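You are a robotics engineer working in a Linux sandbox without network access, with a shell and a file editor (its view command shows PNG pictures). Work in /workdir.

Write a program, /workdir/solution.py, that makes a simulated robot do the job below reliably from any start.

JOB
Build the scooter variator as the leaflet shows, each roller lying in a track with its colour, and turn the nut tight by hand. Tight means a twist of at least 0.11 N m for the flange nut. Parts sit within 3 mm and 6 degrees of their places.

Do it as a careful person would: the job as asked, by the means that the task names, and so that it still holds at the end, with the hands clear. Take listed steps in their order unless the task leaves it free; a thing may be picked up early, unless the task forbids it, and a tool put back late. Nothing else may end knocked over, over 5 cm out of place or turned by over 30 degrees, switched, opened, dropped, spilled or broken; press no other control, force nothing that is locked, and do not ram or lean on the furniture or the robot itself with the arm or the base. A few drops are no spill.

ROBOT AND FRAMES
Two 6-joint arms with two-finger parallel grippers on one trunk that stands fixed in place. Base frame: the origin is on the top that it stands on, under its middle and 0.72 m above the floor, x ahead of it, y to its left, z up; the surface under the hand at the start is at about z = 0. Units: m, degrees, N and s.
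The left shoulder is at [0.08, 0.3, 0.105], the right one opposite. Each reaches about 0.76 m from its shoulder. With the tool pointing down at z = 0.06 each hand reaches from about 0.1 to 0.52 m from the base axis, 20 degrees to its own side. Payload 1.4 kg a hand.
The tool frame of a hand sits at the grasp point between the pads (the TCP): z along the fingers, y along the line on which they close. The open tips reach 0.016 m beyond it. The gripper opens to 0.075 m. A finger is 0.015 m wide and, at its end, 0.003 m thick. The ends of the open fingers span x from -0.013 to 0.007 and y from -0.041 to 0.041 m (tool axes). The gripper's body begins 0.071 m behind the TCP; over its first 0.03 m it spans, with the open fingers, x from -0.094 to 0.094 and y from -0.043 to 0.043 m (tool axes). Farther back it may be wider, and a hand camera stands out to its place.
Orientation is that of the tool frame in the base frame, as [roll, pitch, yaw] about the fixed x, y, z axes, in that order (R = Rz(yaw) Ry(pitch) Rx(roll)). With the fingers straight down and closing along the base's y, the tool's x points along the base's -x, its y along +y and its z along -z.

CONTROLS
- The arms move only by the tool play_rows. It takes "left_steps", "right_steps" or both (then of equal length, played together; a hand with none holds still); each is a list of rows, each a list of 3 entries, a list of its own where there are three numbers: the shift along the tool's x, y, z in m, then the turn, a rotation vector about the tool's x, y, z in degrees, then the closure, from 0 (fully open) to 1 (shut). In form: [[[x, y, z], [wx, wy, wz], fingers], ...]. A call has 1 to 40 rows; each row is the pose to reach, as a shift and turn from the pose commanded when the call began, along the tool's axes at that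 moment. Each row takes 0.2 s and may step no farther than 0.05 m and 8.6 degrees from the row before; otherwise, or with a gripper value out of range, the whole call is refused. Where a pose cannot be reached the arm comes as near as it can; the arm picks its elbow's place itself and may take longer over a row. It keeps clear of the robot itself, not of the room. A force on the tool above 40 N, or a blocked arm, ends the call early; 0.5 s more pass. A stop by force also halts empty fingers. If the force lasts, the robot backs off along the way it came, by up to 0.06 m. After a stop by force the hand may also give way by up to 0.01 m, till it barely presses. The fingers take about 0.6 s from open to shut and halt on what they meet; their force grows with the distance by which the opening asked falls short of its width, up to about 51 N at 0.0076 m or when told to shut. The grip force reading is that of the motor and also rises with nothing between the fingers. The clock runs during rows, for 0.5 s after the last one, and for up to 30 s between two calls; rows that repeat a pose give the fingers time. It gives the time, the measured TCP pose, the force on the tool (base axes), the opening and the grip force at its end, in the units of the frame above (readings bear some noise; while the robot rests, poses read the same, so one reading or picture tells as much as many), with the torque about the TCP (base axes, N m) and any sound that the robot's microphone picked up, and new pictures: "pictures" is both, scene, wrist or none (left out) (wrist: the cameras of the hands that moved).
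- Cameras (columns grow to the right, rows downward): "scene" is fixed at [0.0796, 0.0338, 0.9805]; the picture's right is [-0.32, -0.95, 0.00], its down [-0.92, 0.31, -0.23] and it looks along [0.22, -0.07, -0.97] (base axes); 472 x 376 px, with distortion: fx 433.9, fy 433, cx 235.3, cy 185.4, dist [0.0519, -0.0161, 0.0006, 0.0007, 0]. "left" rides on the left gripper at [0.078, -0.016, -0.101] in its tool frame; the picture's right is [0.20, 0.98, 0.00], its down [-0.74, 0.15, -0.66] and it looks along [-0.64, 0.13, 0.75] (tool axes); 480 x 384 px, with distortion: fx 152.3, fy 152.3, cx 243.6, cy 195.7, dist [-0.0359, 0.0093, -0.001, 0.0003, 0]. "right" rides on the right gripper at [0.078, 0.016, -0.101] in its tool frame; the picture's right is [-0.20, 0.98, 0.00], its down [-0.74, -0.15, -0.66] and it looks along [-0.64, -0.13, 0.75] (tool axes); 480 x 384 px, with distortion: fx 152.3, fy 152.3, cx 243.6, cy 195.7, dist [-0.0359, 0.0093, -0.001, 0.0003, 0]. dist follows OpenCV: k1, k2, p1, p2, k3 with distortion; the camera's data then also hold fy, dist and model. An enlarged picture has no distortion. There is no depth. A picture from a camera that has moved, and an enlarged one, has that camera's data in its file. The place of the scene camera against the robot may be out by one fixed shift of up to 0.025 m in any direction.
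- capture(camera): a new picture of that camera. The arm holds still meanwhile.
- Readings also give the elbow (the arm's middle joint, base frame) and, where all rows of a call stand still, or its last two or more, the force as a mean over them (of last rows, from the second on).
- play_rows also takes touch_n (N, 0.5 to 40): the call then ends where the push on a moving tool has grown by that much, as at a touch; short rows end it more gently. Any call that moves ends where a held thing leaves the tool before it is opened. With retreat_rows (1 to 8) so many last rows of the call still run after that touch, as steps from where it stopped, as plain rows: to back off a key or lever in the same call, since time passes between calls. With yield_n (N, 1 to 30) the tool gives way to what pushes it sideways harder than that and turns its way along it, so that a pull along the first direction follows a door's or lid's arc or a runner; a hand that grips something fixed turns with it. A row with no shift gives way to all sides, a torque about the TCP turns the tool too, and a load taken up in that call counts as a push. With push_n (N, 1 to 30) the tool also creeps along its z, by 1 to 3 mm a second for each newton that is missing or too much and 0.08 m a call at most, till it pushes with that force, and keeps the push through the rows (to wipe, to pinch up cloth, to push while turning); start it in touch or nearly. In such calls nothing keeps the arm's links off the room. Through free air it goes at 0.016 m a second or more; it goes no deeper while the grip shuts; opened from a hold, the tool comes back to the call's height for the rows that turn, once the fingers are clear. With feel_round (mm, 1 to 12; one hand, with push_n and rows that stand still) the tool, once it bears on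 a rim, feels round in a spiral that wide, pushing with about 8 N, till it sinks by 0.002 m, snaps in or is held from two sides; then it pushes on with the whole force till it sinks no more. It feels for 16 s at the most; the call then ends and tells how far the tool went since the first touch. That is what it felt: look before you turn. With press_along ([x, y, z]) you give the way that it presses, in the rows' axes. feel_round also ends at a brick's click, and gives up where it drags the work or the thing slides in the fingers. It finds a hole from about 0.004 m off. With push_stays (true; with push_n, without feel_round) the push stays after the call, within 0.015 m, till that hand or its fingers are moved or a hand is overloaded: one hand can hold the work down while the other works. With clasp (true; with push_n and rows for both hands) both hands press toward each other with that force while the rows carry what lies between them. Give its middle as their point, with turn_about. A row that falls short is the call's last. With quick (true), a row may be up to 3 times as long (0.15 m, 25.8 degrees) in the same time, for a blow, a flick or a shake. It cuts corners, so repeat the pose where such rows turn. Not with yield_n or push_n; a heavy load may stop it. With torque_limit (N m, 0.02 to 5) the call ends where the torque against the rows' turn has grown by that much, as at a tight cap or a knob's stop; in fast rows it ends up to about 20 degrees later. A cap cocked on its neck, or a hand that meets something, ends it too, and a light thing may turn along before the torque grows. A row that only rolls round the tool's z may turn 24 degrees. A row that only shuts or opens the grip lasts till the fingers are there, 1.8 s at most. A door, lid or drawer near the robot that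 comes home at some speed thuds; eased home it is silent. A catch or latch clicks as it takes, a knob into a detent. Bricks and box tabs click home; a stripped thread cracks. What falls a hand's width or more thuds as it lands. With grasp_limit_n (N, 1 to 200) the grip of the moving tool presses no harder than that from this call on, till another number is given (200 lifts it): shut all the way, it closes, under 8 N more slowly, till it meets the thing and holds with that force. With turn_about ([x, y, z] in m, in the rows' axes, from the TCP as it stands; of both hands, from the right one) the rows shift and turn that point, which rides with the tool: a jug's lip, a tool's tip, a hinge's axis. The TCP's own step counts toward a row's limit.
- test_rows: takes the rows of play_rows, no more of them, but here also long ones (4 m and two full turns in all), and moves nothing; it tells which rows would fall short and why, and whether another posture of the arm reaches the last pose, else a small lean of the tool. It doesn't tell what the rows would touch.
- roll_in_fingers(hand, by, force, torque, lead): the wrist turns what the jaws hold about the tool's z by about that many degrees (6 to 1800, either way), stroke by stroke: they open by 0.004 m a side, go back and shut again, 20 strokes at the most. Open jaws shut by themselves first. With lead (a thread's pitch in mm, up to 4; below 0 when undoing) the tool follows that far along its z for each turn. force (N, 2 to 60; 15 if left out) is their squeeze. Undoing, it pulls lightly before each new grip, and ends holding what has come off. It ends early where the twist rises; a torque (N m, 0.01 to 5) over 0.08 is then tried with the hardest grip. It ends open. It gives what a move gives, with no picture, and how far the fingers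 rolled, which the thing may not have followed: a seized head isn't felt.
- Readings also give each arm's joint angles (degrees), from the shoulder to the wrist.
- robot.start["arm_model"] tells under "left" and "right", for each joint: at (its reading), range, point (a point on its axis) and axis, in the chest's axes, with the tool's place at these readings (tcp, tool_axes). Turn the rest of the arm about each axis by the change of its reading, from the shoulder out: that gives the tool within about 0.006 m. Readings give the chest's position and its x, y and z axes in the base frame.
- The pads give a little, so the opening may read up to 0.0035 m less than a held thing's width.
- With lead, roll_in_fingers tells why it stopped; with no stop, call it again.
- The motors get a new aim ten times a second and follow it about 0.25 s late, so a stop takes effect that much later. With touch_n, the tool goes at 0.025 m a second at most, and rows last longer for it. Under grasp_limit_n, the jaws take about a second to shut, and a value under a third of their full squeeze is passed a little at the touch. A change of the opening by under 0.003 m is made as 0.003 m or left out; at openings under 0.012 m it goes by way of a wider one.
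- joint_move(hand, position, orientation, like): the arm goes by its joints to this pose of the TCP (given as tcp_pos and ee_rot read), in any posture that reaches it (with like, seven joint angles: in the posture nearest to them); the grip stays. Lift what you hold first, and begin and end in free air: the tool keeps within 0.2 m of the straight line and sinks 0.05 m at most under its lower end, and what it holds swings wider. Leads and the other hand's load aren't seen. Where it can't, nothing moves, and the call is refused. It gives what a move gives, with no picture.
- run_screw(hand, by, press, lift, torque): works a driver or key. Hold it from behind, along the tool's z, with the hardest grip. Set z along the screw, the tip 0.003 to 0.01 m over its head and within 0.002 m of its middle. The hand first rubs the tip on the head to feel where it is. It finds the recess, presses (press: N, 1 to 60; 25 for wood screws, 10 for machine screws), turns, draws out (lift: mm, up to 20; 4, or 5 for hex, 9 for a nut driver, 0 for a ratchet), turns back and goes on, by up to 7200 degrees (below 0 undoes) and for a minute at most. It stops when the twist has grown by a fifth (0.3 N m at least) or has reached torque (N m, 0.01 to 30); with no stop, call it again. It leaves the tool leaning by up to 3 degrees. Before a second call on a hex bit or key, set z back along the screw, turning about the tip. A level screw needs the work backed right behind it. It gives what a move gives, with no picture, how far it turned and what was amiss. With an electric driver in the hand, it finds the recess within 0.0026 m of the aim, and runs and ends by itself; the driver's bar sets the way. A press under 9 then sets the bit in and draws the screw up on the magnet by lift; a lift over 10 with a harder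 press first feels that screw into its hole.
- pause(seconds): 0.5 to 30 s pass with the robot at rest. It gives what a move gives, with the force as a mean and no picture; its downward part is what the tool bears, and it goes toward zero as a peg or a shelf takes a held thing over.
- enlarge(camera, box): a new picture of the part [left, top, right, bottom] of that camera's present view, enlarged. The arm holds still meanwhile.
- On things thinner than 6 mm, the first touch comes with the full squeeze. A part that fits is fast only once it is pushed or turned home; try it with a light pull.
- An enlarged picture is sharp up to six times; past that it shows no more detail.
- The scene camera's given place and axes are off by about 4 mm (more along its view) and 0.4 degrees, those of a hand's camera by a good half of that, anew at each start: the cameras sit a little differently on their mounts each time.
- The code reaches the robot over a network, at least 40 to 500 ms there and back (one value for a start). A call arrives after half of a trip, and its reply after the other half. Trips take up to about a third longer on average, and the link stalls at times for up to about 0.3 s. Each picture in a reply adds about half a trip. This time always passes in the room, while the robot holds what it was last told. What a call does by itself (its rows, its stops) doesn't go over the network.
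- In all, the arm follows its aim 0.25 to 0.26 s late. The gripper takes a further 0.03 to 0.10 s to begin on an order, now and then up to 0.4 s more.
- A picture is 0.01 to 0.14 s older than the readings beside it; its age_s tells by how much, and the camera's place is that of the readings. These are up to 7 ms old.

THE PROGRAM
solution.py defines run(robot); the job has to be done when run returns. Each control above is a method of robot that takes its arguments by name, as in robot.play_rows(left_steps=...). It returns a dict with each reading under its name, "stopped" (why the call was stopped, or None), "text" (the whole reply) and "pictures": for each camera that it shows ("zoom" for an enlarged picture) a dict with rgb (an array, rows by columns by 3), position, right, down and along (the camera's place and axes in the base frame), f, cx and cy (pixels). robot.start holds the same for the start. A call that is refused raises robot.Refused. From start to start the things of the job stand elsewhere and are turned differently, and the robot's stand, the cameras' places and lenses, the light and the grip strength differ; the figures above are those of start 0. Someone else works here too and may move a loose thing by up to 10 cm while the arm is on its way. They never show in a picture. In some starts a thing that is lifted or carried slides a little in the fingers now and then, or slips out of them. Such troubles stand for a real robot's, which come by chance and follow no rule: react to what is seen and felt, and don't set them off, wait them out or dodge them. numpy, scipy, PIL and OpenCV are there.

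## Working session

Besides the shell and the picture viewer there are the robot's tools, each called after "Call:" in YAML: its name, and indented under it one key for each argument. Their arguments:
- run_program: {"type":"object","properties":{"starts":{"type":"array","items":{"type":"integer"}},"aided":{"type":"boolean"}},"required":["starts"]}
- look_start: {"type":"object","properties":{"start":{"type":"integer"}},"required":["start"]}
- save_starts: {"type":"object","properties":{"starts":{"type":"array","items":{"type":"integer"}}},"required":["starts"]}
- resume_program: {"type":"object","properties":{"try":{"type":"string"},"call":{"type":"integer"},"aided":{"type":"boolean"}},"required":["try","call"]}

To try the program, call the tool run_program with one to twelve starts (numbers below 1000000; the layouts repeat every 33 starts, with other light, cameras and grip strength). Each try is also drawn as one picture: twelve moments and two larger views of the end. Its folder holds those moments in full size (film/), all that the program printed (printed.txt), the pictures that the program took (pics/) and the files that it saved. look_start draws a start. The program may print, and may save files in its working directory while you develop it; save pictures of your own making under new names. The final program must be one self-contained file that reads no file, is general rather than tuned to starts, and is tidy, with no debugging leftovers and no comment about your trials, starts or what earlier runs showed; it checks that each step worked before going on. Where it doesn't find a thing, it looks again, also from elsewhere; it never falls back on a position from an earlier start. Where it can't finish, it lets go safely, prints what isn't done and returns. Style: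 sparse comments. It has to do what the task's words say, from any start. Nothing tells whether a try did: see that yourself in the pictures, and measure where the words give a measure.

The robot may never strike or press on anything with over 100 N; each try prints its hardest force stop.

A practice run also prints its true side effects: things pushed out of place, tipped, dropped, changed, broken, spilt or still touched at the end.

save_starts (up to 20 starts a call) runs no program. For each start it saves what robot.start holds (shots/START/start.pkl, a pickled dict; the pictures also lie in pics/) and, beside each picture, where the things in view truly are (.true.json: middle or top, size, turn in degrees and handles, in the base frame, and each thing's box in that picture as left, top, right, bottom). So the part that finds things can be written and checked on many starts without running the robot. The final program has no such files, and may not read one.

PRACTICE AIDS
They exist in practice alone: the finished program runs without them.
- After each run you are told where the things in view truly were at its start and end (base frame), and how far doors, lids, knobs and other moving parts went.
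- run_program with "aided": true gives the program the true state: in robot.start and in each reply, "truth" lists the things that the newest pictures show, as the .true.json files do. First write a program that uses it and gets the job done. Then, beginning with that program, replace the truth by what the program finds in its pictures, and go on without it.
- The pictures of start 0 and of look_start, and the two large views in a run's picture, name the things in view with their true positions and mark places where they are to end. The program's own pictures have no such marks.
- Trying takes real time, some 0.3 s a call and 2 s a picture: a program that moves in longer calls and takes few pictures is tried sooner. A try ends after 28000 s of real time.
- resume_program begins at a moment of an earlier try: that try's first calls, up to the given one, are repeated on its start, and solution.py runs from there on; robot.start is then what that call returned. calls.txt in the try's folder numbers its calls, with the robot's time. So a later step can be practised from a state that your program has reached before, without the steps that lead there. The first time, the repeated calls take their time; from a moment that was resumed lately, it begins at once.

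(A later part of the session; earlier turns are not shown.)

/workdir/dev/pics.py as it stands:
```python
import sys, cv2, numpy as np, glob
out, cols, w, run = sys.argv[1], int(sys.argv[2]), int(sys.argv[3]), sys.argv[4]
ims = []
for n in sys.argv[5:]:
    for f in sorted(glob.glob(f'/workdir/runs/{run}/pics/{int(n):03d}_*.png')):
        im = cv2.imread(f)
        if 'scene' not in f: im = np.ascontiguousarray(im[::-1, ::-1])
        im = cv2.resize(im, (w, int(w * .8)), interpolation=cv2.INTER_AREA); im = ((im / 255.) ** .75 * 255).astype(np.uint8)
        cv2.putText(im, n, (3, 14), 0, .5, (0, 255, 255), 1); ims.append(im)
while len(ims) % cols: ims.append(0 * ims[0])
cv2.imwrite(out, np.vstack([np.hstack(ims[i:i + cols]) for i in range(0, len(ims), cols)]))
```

Call:
run_program:
  starts: [662,574,575,576,577,578,579,580,581,582,583,584]

```text
start 662: the program ran to its end; ended at 1196 s after 920 calls; force stops 0; side effects: none; picture: runs/068_start662/film.png
truly, at the start (base frame, m): long steel sleeve middle [0.122, -0.155, 0.019], turned -100.0 degrees; red roller middle [0.278, -0.021, 0.019], turned 174.0 degrees; red roller middle [0.272, -0.076, 0.019], turned 174.0 degrees; red roller middle [0.267, -0.131, 0.019], turned 174.0 degrees; green roller middle [0.369, -0.012, 0.019], turned 173.0 degrees; green roller middle [0.362, -0.066, 0.019], turned 173.0 degrees; green roller middle [0.356, -0.121, 0.019], turned 173.0 degrees; notched ramp plate middle [0.306, -0.637, 0.006], turned -71.0 degrees; white slide piece middle [0.4, -0.177, 0.009], turned -101.0 degrees; white slide piece middle [0.076, -0.64, 0.009], turned -12.0 degrees; white slide piece middle [0.383, -0.286, 0.009], turned -81.0 degrees; short black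 spacer middle [0.369, -0.448, 0.004], turned 153.0 degrees; flange nut middle [0.184, -0.424, 0.006], turned 21.0 degrees; leaflet middle [0.601, -0.361, 0.133], turned -86.0 degrees; grooved roller strip middle [0.362, -0.066, 0.006], turned -97.0 degrees; grooved roller strip middle [0.272, -0.076, 0.006], turned -96.0 degrees
truly, at the end (base frame, m): red roller middle [0.316, -0.288, 0.053], turned 29.0 degrees; red roller middle [0.295, -0.324, 0.053], turned -90.0 degrees; red roller middle [0.274, -0.287, 0.053], turned 150.0 degrees; green roller middle [0.316, -0.312, 0.053], turned -31.0 degrees; green roller middle [0.274, -0.312, 0.053], turned -151.0 degrees; green roller middle [0.295, -0.276, 0.053], turned 90.0 degrees; notched ramp plate middle [0.295, -0.3, 0.068], turned 30.0 degrees; white slide piece middle [0.253, -0.3, 0.067], turned 179.0 degrees; white slide piece middle [0.316, -0.264, 0.067], turned 60.0 degrees; white slide piece middle [0.316, -0.336, 0.067], turned -60.0 degrees; short black spacer middle [0.295, -0.3, 0.078], turned 17.0 degrees; flange nut middle [0.295, -0.3, 0.088], turned 150.0 degrees
The variator is built and its nut is tight.

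start 574: the program ran to its end; ended at 1239 s after 810 calls; force stops 0; side effects: none; picture: runs/068_start574/film.png
truly, at the start (base frame, m): long steel sleeve middle [0.265, -0.044, 0.019], turned 20.0 degrees; red roller middle [0.213, 0.392, 0.019], turned -170.0 degrees; red roller middle [0.222, 0.337, 0.019], turned -170.0 degrees; red roller middle [0.231, 0.283, 0.019], turned -170.0 degrees; green roller middle [0.301, 0.346, 0.019], turned -172.0 degrees; green roller middle [0.309, 0.292, 0.019], turned -172.0 degrees; green roller middle [0.317, 0.237, 0.019], turned -172.0 degrees; notched ramp plate middle [0.398, -0.096, 0.006], turned 10.0 degrees; white slide piece middle [0.064, 0.041, 0.009], turned 175.0 degrees; white slide piece middle [0.405, 0.146, 0.009], turned 108.0 degrees; white slide piece middle [0.392, 0.08, 0.009], turned 175.0 degrees; short black spacer middle [0.379, -0.255, 0.004], turned 67.0 degrees; flange nut middle [0.161, -0.048, 0.006], turned 77.0 degrees; grooved roller strip middle [0.309, 0.292, 0.006], turned -82.0 degrees; grooved roller strip middle [0.222, 0.337, 0.006], turned -80.0 degrees; leaflet middle [0.573, 0.066, 0.133], turned -91.0 degrees
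truly, at the end (base frame, m): long steel sleeve middle [0.245, 0.1, 0.043], turned -114.0 degrees; red roller middle [0.245, 0.076, 0.053], turned -90.0 degrees; red roller middle [0.266, 0.112, 0.053], turned 30.0 degrees; green roller middle [0.245, 0.125, 0.053], turned -88.0 degrees; green roller middle [0.225, 0.088, 0.053], turned -150.0 degrees; green roller middle [0.267, 0.088, 0.053], turned -31.0 degrees; notched ramp plate middle [0.245, 0.1, 0.068], turned -90.0 degrees; white slide piece middle [0.266, 0.063, 0.067], turned -61.0 degrees; white slide piece middle [0.266, 0.136, 0.067], turned 60.0 degrees; white slide piece middle [0.203, 0.1, 0.067], turned 180.0 degrees; short black spacer middle [0.245, 0.1, 0.078], turned -24.0 degrees; flange nut middle [0.245, 0.1, 0.088], turned -30.0 degrees; grooved roller strip middle [0.222, 0.337, 0.006], turned -80.0 degrees; grooved roller strip middle [0.309, 0.292, 0.006], turned -82.0 degrees
The variator is built and its nut is tight.

start 575: the program ran to its end; ended at 1135 s after 851 calls; force stops 0; side effects: none; picture: runs/068_start575/film.png
truly, at the start (base frame, m): long steel sleeve middle [0.172, -0.179, 0.019], turned -80.0 degrees; red roller middle [0.188, 0.482, 0.019], turned 179.0 degrees; red roller middle [0.187, 0.427, 0.019], turned 179.0 degrees; red roller middle [0.186, 0.372, 0.019], turned 179.0 degrees; green roller middle [0.428, 0.497, 0.019], turned 169.0 degrees; green roller middle [0.417, 0.443, 0.019], turned 169.0 degrees; green roller middle [0.406, 0.389, 0.019], turned 169.0 degrees; notched ramp plate middle [0.393, -0.138, 0.006], turned 107.0 degrees; white slide piece middle [0.36, 0.318, 0.009], turned 67.0 degrees; white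 slide piece middle [0.187, 0.097, 0.009], turned 152.0 degrees; white slide piece middle [0.377, 0.081, 0.009], turned -180.0 degrees; short black spacer middle [0.498, 0.2, 0.004], turned -96.0 degrees; flange nut middle [0.366, 0.027, 0.006], turned -169.0 degrees; grooved roller strip middle [0.187, 0.427, 0.006], turned -91.0 degrees; grooved roller strip middle [0.417, 0.443, 0.006], turned -101.0 degrees
truly, at the end (base frame, m): red roller middle [0.274, 0.212, 0.053], turned 152.0 degrees; red roller middle [0.295, 0.175, 0.053], turned -90.0 degrees; red roller middle [0.316, 0.212, 0.053], turned 28.0 degrees; green roller middle [0.316, 0.188, 0.053], turned -31.0 degrees; green roller middle [0.295, 0.224, 0.053], turned 89.0 degrees; green roller middle [0.274, 0.187, 0.053], turned -150.0 degrees; notched ramp plate middle [0.295, 0.2, 0.068], turned 149.0 degrees; white slide piece middle [0.316, 0.163, 0.067], turned -60.0 degrees; white slide piece middle [0.317, 0.237, 0.067], turned 60.0 degrees; white slide piece middle [0.253, 0.2, 0.067], turned 180.0 degrees; short black spacer middle [0.295, 0.2, 0.078], turned -142.0 degrees; flange nut middle [0.295, 0.2, 0.088], turned -30.0 degrees; grooved roller strip middle [0.187, 0.427, 0.006], turned -91.0 degrees; grooved roller strip middle [0.417, 0.443, 0.006], turned -101.0 degrees
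The variator is built and its nut is tight.

start 576: the program ran to its end; ended at 1111 s after 893 calls; force stops 0; side effects: none; picture: runs/068_start576/film.png
truly, at the start (base frame, m): long steel sleeve middle [0.356, -0.087, 0.019], turned -125.0 degrees; red roller middle [0.13, 0.196, 0.019], turned 155.0 degrees; red roller middle [0.107, 0.146, 0.019], turned 155.0 degrees; red roller middle [0.084, 0.096, 0.019], turned 155.0 degrees; green roller middle [0.401, 0.226, 0.019], turned 160.0 degrees; green roller middle [0.382, 0.174, 0.019], turned 160.0 degrees; green roller middle [0.363, 0.122, 0.019], turned 160.0 degrees; notched ramp plate middle [0.328, -0.263, 0.006], turned -94.0 degrees; white slide piece middle [0.214, 0.116, 0.009], turned -156.0 degrees; white slide piece middle [0.306, -0.13, 0.009], turned 72.0 degrees; white slide piece middle [0.362, -0.04, 0.009], turned 15.0 degrees; short black spacer middle [0.177, -0.162, 0.004], turned -146.0 degrees; flange nut middle [0.114, -0.233, 0.006], turned -127.0 degrees; grooved roller strip middle [0.382, 0.174, 0.006], turned -110.0 degrees; leaflet middle [0.554, -0.097, 0.133], turned -91.0 degrees; belt spray can middle [0.625, 0.5, 0.095], turned -65.0 degrees
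truly, at the end (base frame, m): long steel sleeve middle [0.245, 0.0, 0.043], turned -122.0 degrees; red roller middle [0.245, -0.025, 0.053], turned 90.0 degrees; red roller middle [0.223, 0.012, 0.053], turned 150.0 degrees; red roller middle [0.266, 0.012, 0.053], turned 28.0 degrees; green roller middle [0.245, 0.024, 0.053], turned 90.0 degrees; green roller middle [0.224, -0.013, 0.053], turned -150.0 degrees; green roller middle [0.266, -0.012, 0.053], turned -30.0 degrees; notched ramp plate middle [0.245, 0.0, 0.068], turned 149.0 degrees; white slide piece middle [0.267, 0.037, 0.067], turned 60.0 degrees; white slide piece middle [0.266, -0.036, 0.067], turned -61.0 degrees; white slide piece middle [0.203, 0.0, 0.067], turned 179.0 degrees; short black spacer middle [0.245, 0.0, 0.078], turned -28.0 degrees; flange nut middle [0.245, 0.0, 0.088], turned 150.0 degrees; grooved roller strip middle [0.106, 0.146, 0.006], turned -115.0 degrees; grooved roller strip middle [0.382, 0.174, 0.006], turned -110.0 degrees
The variator is built and its nut is tight.

start 577: the program ran to its end; ended at 1013 s after 849 calls; force stops 0; side effects: none; picture: runs/068_start577/film.png
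truly, at the start (base frame, m): long steel sleeve middle [0.258, -0.108, 0.019], turned -101.0 degrees; red roller middle [0.232, 0.354, 0.019], turned 155.0 degrees; red roller middle [0.209, 0.304, 0.019], turned 155.0 degrees; red roller middle [0.186, 0.254, 0.019], turned 155.0 degrees; green roller middle [0.383, 0.378, 0.019], turned 152.0 degrees; green roller middle [0.357, 0.329, 0.019], turned 152.0 degrees; green roller middle [0.331, 0.281, 0.019], turned 152.0 degrees; notched ramp plate middle [0.349, -0.289, 0.006], turned 157.0 degrees; white slide piece middle [0.183, -0.028, 0.009], turned -82.0 degrees; white slide piece middle [0.426, 0.127, 0.009], turned 105.0 degrees; white slide piece middle [0.304, -0.034, 0.009], turned -53.0 degrees; short black spacer middle [0.169, -0.243, 0.004], turned 23.0 degrees; flange nut middle [0.136, 0.049, 0.006], turned -64.0 degrees; grooved roller strip middle [0.357, 0.329, 0.006], turned -118.0 degrees; grooved roller strip middle [0.209, 0.304, 0.006], turned -115.0 degrees; leaflet middle [0.587, -0.004, 0.133], turned -92.0 degrees
truly, at the end (base frame, m): long steel sleeve middle [0.295, 0.1, 0.043], turned -70.0 degrees; red roller middle [0.274, 0.112, 0.053], turned 151.0 degrees; red roller middle [0.316, 0.112, 0.053], turned 28.0 degrees; red roller middle [0.295, 0.076, 0.053], turned -88.0 degrees; green roller middle [0.316, 0.088, 0.053], turned -28.0 degrees; green roller middle [0.295, 0.124, 0.053], turned 90.0 degrees; green roller middle [0.273, 0.087, 0.053], turned 30.0 degrees; notched ramp plate middle [0.295, 0.1, 0.068], turned 29.0 degrees; white slide piece middle [0.317, 0.136, 0.067], turned 60.0 degrees; white slide piece middle [0.253, 0.1, 0.067], turned 179.0 degrees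; white slide piece middle [0.316, 0.064, 0.067], turned -61.0 degrees; short black spacer middle [0.295, 0.1, 0.078], turned -128.0 degrees; flange nut middle [0.295, 0.1, 0.088], turned -31.0 degrees; grooved roller strip middle [0.209, 0.304, 0.006], turned -115.0 degrees; grooved roller strip middle [0.357, 0.329, 0.006], turned -118.0 degrees
The variator is built and its nut is tight.

start 578: the program ran to its end; ended at 1111 s after 850 calls; force stops 0; side effects: none; picture: runs/068_start578/film.png
truly, at the start (base frame, m): long steel sleeve middle [0.266, -0.165, 0.019], turned 172.0 degrees; red roller middle [0.187, 0.219, 0.019], turned 159.0 degrees; red roller middle [0.167, 0.168, 0.019], turned 159.0 degrees; red roller middle [0.147, 0.116, 0.019], turned 159.0 degrees; green roller middle [0.431, 0.186, 0.019], turned -167.0 degrees; green roller middle [0.444, 0.132, 0.019], turned -167.0 degrees; green roller middle [0.456, 0.079, 0.019], turned -167.0 degrees; notched ramp plate middle [0.434, -0.141, 0.006], turned 130.0 degrees; white slide piece middle [0.088, -0.102, 0.009], turned -128.0 degrees; white slide piece middle [0.117, 0.004, 0.009], turned -125.0 degrees; white slide piece middle [0.408, -0.268, 0.009], turned 89.0 degrees; short black spacer middle [0.392, -0.327, 0.004], turned 98.0 degrees; flange nut middle [0.131, -0.065, 0.006], turned -22.0 degrees; grooved roller strip middle [0.443, 0.132, 0.006], turned -77.0 degrees; grooved roller strip middle [0.167, 0.168, 0.006], turned -111.0 degrees; belt spray can middle [0.675, 0.5, 0.095], turned -65.0 degrees
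truly, at the end (base frame, m): long steel sleeve middle [0.295, 0.0, 0.043], turned -9.0 degrees; red roller middle [0.295, -0.024, 0.053], turned -91.0 degrees; red roller middle [0.274, 0.012, 0.053], turned 151.0 degrees; red roller middle [0.315, 0.012, 0.053], turned 30.0 degrees; green roller middle [0.275, -0.012, 0.053], turned -149.0 degrees; green roller middle [0.295, 0.024, 0.053], turned 90.0 degrees; green roller middle [0.316, -0.013, 0.053], turned -30.0 degrees; notched ramp plate middle [0.295, 0.0, 0.068], turned 149.0 degrees; white slide piece middle [0.253, 0.0, 0.067], turned -180.0 degrees; white slide piece middle [0.316, 0.036, 0.067], turned 59.0 degrees; white slide piece middle [0.316, -0.036, 0.067], turned -61.0 degrees; short black spacer middle [0.295, 0.0, 0.078], turned 141.0 degrees; flange nut middle [0.295, 0.0, 0.088], turned -91.0 degrees; grooved roller strip middle [0.167, 0.168, 0.006], turned -111.0 degrees
The variator is built and its nut is tight.

start 579: the program ran to its end; ended at 1015 s after 842 calls; force stops 0; side effects: none; picture: runs/068_start579/film.png
truly, at the start (base frame, m): long steel sleeve middle [0.138, 0.006, 0.019], turned -52.0 degrees; red roller middle [0.263, 0.316, 0.019], turned -167.0 degrees; red roller middle [0.276, 0.263, 0.019], turned -167.0 degrees; red roller middle [0.289, 0.209, 0.019], turned -167.0 degrees; green roller middle [0.43, 0.273, 0.019], turned 179.0 degrees; green roller middle [0.429, 0.218, 0.019], turned 179.0 degrees; green roller middle [0.428, 0.163, 0.019], turned 179.0 degrees; notched ramp plate middle [0.436, -0.133, 0.006], turned -15.0 degrees; white slide piece middle [0.489, 0.043, 0.009], turned -149.0 degrees; white slide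 piece middle [0.334, -0.111, 0.009], turned 118.0 degrees; white slide piece middle [0.336, -0.158, 0.009], turned 13.0 degrees; short black spacer middle [0.484, 0.116, 0.004], turned -81.0 degrees; flange nut middle [0.278, -0.113, 0.006], turned 165.0 degrees; grooved roller strip middle [0.429, 0.218, 0.006], turned -91.0 degrees; grooved roller strip middle [0.276, 0.263, 0.006], turned -77.0 degrees; belt spray can middle [0.675, 0.5, 0.095], turned -65.0 degrees
truly, at the end (base frame, m): long steel sleeve middle [0.295, 0.0, 0.043], turned -97.0 degrees; red roller middle [0.275, 0.012, 0.053], turned 153.0 degrees; red roller middle [0.316, 0.012, 0.053], turned 31.0 degrees; red roller middle [0.295, -0.025, 0.053], turned -90.0 degrees; green roller middle [0.274, -0.013, 0.053], turned -151.0 degrees; green roller middle [0.295, 0.024, 0.053], turned 89.0 degrees; green roller middle [0.317, -0.012, 0.053], turned -30.0 degrees; notched ramp plate middle [0.295, 0.0, 0.068], turned 29.0 degrees; white slide piece middle [0.316, 0.036, 0.067], turned 60.0 degrees; white slide piece middle [0.253, 0.0, 0.067], turned 179.0 degrees; white slide piece middle [0.316, -0.037, 0.067], turned -60.0 degrees; short black spacer middle [0.295, 0.0, 0.078], turned -113.0 degrees; flange nut middle [0.295, 0.0, 0.088], turned -31.0 degrees; grooved roller strip middle [0.276, 0.263, 0.006], turned -77.0 degrees; grooved roller strip middle [0.429, 0.218, 0.006], turned -91.0 degrees
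The variator is built and its nut is tight.

start 580: the program ran to its end; ended at 285 s after 134 calls; force stops 0; side effects: none; picture: runs/068_start580/film.png
truly, at the start (base frame, m): long steel sleeve middle [0.266, -0.075, 0.019], turned -136.0 degrees; red roller middle [0.238, 0.345, 0.019], turned 167.0 degrees; red roller middle [0.225, 0.292, 0.019], turned 167.0 degrees; red roller middle [0.213, 0.238, 0.019], turned 167.0 degrees; green roller middle [0.336, 0.408, 0.019], turned -178.0 degrees; green roller middle [0.339, 0.353, 0.019], turned -178.0 degrees; green roller middle [0.341, 0.298, 0.019], turned -178.0 degrees; notched ramp plate middle [0.383, -0.181, 0.006], turned -160.0 degrees; white slide piece middle [0.408, 0.002, 0.009], turned 168.0 degrees; white slide piece middle [0.522, -0.102, 0.009], turned 36.0 degrees; white slide piece middle [0.574, -0.096, 0.009], turned -46.0 degrees; short black spacer middle [0.329, -0.324, 0.004], turned -175.0 degrees; flange nut middle [0.253, -0.016, 0.006], turned -121.0 degrees; grooved roller strip middle [0.338, 0.353, 0.006], turned -88.0 degrees; grooved roller strip middle [0.225, 0.292, 0.006], turned -103.0 degrees; leaflet middle [0.581, 0.174, 0.133], turned -104.0 degrees
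truly, at the end (base frame, m): long steel sleeve middle [0.266, -0.075, 0.019], turned -136.0 degrees; red roller middle [0.238, 0.345, 0.019], turned 167.0 degrees; red roller middle [0.225, 0.292, 0.019], turned 167.0 degrees; red roller middle [0.213, 0.238, 0.019], turned 167.0 degrees; green roller middle [0.336, 0.408, 0.019], turned -178.0 degrees; green roller middle [0.339, 0.353, 0.019], turned -178.0 degrees; green roller middle [0.341, 0.298, 0.019], turned -178.0 degrees; notched ramp plate middle [0.383, -0.181, 0.006], turned -160.0 degrees; white slide piece middle [0.408, 0.002, 0.009], turned 168.0 degrees; white slide piece middle [0.522, -0.102, 0.009], turned 36.0 degrees; white slide piece middle [0.574, -0.096, 0.009], turned -46.0 degrees; short black spacer middle [0.329, -0.324, 0.004], turned -175.0 degrees; flange nut middle [0.253, -0.016, 0.006], turned -121.0 degrees; grooved roller strip middle [0.225, 0.292, 0.006], turned -103.0 degrees; grooved roller strip middle [0.338, 0.353, 0.006], turned -88.0 degrees
Stopped: the colours of the tracks can't be told. Not done: fit 1 x sleeve, fit 3 x red roller, fit 3 x green roller, fit 1 x ramp plate, fit 3 x slide piece, fit 1 x spacer, fit 1 x nut, tighten the nut

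start 581: the program ran to its end; ended at 1257 s after 874 calls; force stops 0; side effects: none; picture: runs/068_start581/film.png
truly, at the start (base frame, m): long steel sleeve middle [0.195, -0.166, 0.019], turned -13.0 degrees; red roller middle [0.157, 0.267, 0.019], turned -174.0 degrees; red roller middle [0.162, 0.212, 0.019], turned -174.0 degrees; red roller middle [0.168, 0.157, 0.019], turned -174.0 degrees; green roller middle [0.461, 0.227, 0.019], turned -170.0 degrees; green roller middle [0.47, 0.172, 0.019], turned -170.0 degrees; green roller middle [0.48, 0.118, 0.019], turned -170.0 degrees; notched ramp plate middle [0.288, -0.39, 0.006], turned 164.0 degrees; white slide piece middle [0.489, -0.095, 0.009], turned -118.0 degrees; white slide piece middle [0.334, -0.113, 0.009], turned -61.0 degrees; white slide piece middle [0.151, -0.015, 0.009], turned 133.0 degrees; short black spacer middle [0.328, -0.278, 0.004], turned -83.0 degrees; flange nut middle [0.248, -0.246, 0.006], turned -6.0 degrees; grooved roller strip middle [0.47, 0.172, 0.006], turned -80.0 degrees; grooved roller strip middle [0.162, 0.212, 0.006], turned -84.0 degrees; belt spray can middle [0.675, 0.5, 0.095], turned -65.0 degrees
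truly, at the end (base frame, m): long steel sleeve middle [0.295, 0.0, 0.043], turned -120.0 degrees; red roller middle [0.295, -0.025, 0.053], turned -90.0 degrees; red roller middle [0.274, 0.012, 0.053], turned 151.0 degrees; red roller middle [0.317, 0.012, 0.053], turned -150.0 degrees; green roller middle [0.274, -0.012, 0.053], turned -150.0 degrees; green roller middle [0.295, 0.024, 0.053], turned 89.0 degrees; green roller middle [0.317, -0.012, 0.053], turned 151.0 degrees; notched ramp plate middle [0.295, 0.0, 0.068], turned -91.0 degrees; white slide piece middle [0.316, 0.036, 0.067], turned 61.0 degrees; white slide piece middle [0.253, 0.0, 0.067], turned -180.0 degrees; white slide piece middle [0.316, -0.036, 0.067], turned -60.0 degrees; short black spacer middle [0.295, 0.0, 0.078], turned -25.0 degrees; flange nut middle [0.295, 0.0, 0.088], turned -90.0 degrees; grooved roller strip middle [0.162, 0.212, 0.006], turned -84.0 degrees
Setback: the fingers don't get down to the slide piece
The variator is built and its nut is tight.

start 582: the program ran to its end; ended at 1083 s after 867 calls; force stops 0; side effects: none; picture: runs/068_start582/film.png
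truly, at the start (base frame, m): long steel sleeve middle [0.423, 0.112, 0.019], turned 0.0 degrees; red roller middle [0.233, 0.301, 0.019], turned 165.0 degrees; red roller middle [0.219, 0.248, 0.019], turned 165.0 degrees; red roller middle [0.205, 0.194, 0.019], turned 165.0 degrees; green roller middle [0.396, 0.337, 0.019], turned -153.0 degrees; green roller middle [0.421, 0.288, 0.019], turned -153.0 degrees; green roller middle [0.446, 0.239, 0.019], turned -153.0 degrees; notched ramp plate middle [0.443, -0.104, 0.006], turned 3.0 degrees; white slide piece middle [0.194, -0.256, 0.009], turned -175.0 degrees; white slide piece middle [0.205, 0.028, 0.009], turned 107.0 degrees; white slide piece middle [0.092, -0.147, 0.009], turned 84.0 degrees; short black spacer middle [0.48, 0.053, 0.004], turned 77.0 degrees; flange nut middle [0.313, -0.141, 0.006], turned 160.0 degrees; grooved roller strip middle [0.421, 0.288, 0.006], turned -63.0 degrees; grooved roller strip middle [0.219, 0.248, 0.006], turned -105.0 degrees; leaflet middle [0.625, 0.091, 0.133], turned -90.0 degrees
truly, at the end (base frame, m): long steel sleeve middle [0.295, 0.05, 0.043], turned -29.0 degrees; red roller middle [0.274, 0.061, 0.053], turned 150.0 degrees; red roller middle [0.295, 0.026, 0.053], turned -88.0 degrees; red roller middle [0.317, 0.062, 0.053], turned -150.0 degrees; green roller middle [0.274, 0.038, 0.053], turned -150.0 degrees; green roller middle [0.295, 0.074, 0.053], turned 91.0 degrees; green roller middle [0.316, 0.038, 0.053], turned -31.0 degrees; notched ramp plate middle [0.295, 0.05, 0.068], turned 30.0 degrees; white slide piece middle [0.316, 0.086, 0.067], turned 60.0 degrees; white slide piece middle [0.316, 0.013, 0.067], turned -60.0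 degrees; white slide piece middle [0.253, 0.05, 0.067], turned 179.0 degrees; short black spacer middle [0.295, 0.05, 0.078], turned 61.0 degrees; flange nut middle [0.295, 0.05, 0.088], turned -31.0 degrees; grooved roller strip middle [0.219, 0.248, 0.006], turned -105.0 degrees; grooved roller strip middle [0.421, 0.288, 0.006], turned -63.0 degrees
The variator is built and its nut is tight.

start 583: the program ran to its end; ended at 1198 s after 921 calls; force stops 0; side effects: none; picture: runs/068_start583/film.png
truly, at the start (base frame, m): long steel sleeve middle [-0.002, -0.154, 0.019], turned -170.0 degrees; red roller middle [0.226, 0.248, 0.019], turned -174.0 degrees; red roller middle [0.231, 0.194, 0.019], turned -174.0 degrees; red roller middle [0.237, 0.139, 0.019], turned -174.0 degrees; green roller middle [0.336, 0.265, 0.019], turned 166.0 degrees; green roller middle [0.322, 0.212, 0.019], turned 166.0 degrees; green roller middle [0.308, 0.159, 0.019], turned 166.0 degrees; notched ramp plate middle [0.289, -0.313, 0.006], turned 153.0 degrees; white slide piece middle [0.357, -0.033, 0.009], turned -71.0 degrees; white slide piece middle [0.334, 0.025, 0.009], turned -102.0 degrees; short black spacer middle [0.067, -0.101, 0.004], turned 2.0 degrees; flange nut middle [0.263, -0.121, 0.006], turned -158.0 degrees; grooved roller strip middle [0.322, 0.212, 0.006], turned -104.0 degrees; grooved roller strip middle [0.231, 0.194, 0.006], turned -84.0 degrees; belt spray can middle [0.575, 0.5, 0.095], turned -65.0 degrees; leaflet middle [0.486, 0.026, 0.133], turned -90.0 degrees
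truly, at the end (base frame, m): long steel sleeve middle [0.195, 0.0, 0.043], turned 178.0 degrees; red roller middle [0.195, -0.025, 0.053], turned 90.0 degrees; red roller middle [0.174, 0.012, 0.053], turned 150.0 degrees; red roller middle [0.216, 0.012, 0.053], turned 30.0 degrees; green roller middle [0.216, -0.012, 0.053], turned 150.0 degrees; green roller middle [0.195, 0.024, 0.053], turned -90.0 degrees; green roller middle [0.174, -0.012, 0.053], turned -149.0 degrees; notched ramp plate middle [0.195, 0.0, 0.068], turned 29.0 degrees; white slide piece middle [0.216, -0.036, 0.067], turned -60.0 degrees; white slide piece middle [0.153, 0.0, 0.067], turned 180.0 degrees; white slide piece middle [0.216, 0.036, 0.067], turned 60.0 degrees; short black spacer middle [0.195, 0.0, 0.078], turned 31.0 degrees; flange nut middle [0.195, 0.0, 0.088], turned -89.0 degrees; grooved roller strip middle [0.231, 0.194, 0.006], turned -84.0 degrees; grooved roller strip middle [0.322, 0.212, 0.006], turned -104.0 degrees
The variator is built and its nut is tight.

start 584: the program ran to its end; ended at 1254 s after 839 calls; force stops 0; side effects: none; picture: runs/068_start584/film.png
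truly, at the start (base frame, m): long steel sleeve middle [0.464, -0.108, 0.019], turned -36.0 degrees; red roller middle [0.184, 0.148, 0.019], turned 161.0 degrees; red roller middle [0.166, 0.096, 0.019], turned 161.0 degrees; red roller middle [0.148, 0.044, 0.019], turned 161.0 degrees; green roller middle [0.399, 0.155, 0.019], turned -148.0 degrees; green roller middle [0.428, 0.109, 0.019], turned -148.0 degrees; green roller middle [0.457, 0.062, 0.019], turned -148.0 degrees; notched ramp plate middle [0.383, -0.268, 0.006], turned -140.0 degrees; white slide piece middle [0.167, -0.19, 0.009], turned -12.0 degrees; white slide piece middle [0.118, -0.219, 0.009], turned 23.0 degrees; white slide piece middle [0.195, -0.256, 0.009], turned -25.0 degrees; short black spacer middle [0.252, -0.284, 0.004], turned 26.0 degrees; flange nut middle [0.191, -0.351, 0.006], turned 19.0 degrees; grooved roller strip middle [0.428, 0.109, 0.006], turned -58.0 degrees; leaflet middle [0.609, -0.135, 0.133], turned -90.0 degrees; belt spray can middle [0.675, 0.4, 0.095], turned -65.0 degrees
truly, at the end (base frame, m): long steel sleeve middle [0.295, -0.1, 0.043], turned 129.0 degrees; red roller middle [0.316, -0.088, 0.053], turned 31.0 degrees; red roller middle [0.295, -0.125, 0.053], turned -91.0 degrees; red roller middle [0.274, -0.087, 0.053], turned 150.0 degrees; green roller middle [0.295, -0.075, 0.053], turned -90.0 degrees; green roller middle [0.315, -0.112, 0.053], turned -30.0 degrees; green roller middle [0.274, -0.112, 0.053], turned -150.0 degrees; notched ramp plate middle [0.295, -0.1, 0.068], turned -91.0 degrees; white slide piece middle [0.316, -0.137, 0.067], turned -58.0 degrees; white slide piece middle [0.253, -0.1, 0.067], turned 179.0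 degrees; white slide piece middle [0.316, -0.064, 0.067], turned 59.0 degrees; short black spacer middle [0.295, -0.1, 0.078], turned 174.0 degrees; flange nut middle [0.295, -0.1, 0.088], turned 29.0 degrees; grooved roller strip middle [0.166, 0.096, 0.006], turned -109.0 degrees
The variator is built and its nut is tight.
```

```bash
cd /workdir; ls runs/068_start580/pics | grep png | tr '\n' ' ' | sed 's/_zoom.png//g'; echo; ls runs | grep -E "start(19|547|52|85|118|151|184|217|250|283|316|349|382|415)$"; python dev/pics.py view/y.png 5 330 068_start580 $(ls runs/068_start580/pics | grep png | cut -d_ -f1 | uniq | awk '$1>=20' | head -20)
```

```text
000_left.png 000_right.png 000_scene.png 006 008 014 016 023_scene.png 025_right.png 026 032 034_left.png 037 040 043 046 049 052 058 059_right.png 062 064 067 069 072 074 105_right.png 106 107 108 109 110 112 113 114 115 116 117 118 119 122_right.png 123 124 125 126 128_right.png 131_right.png 132 136_left.png 137 138 139 141 143 145 150 155 160 164 
012_start19
013_start19
028_start19
058_start547
```

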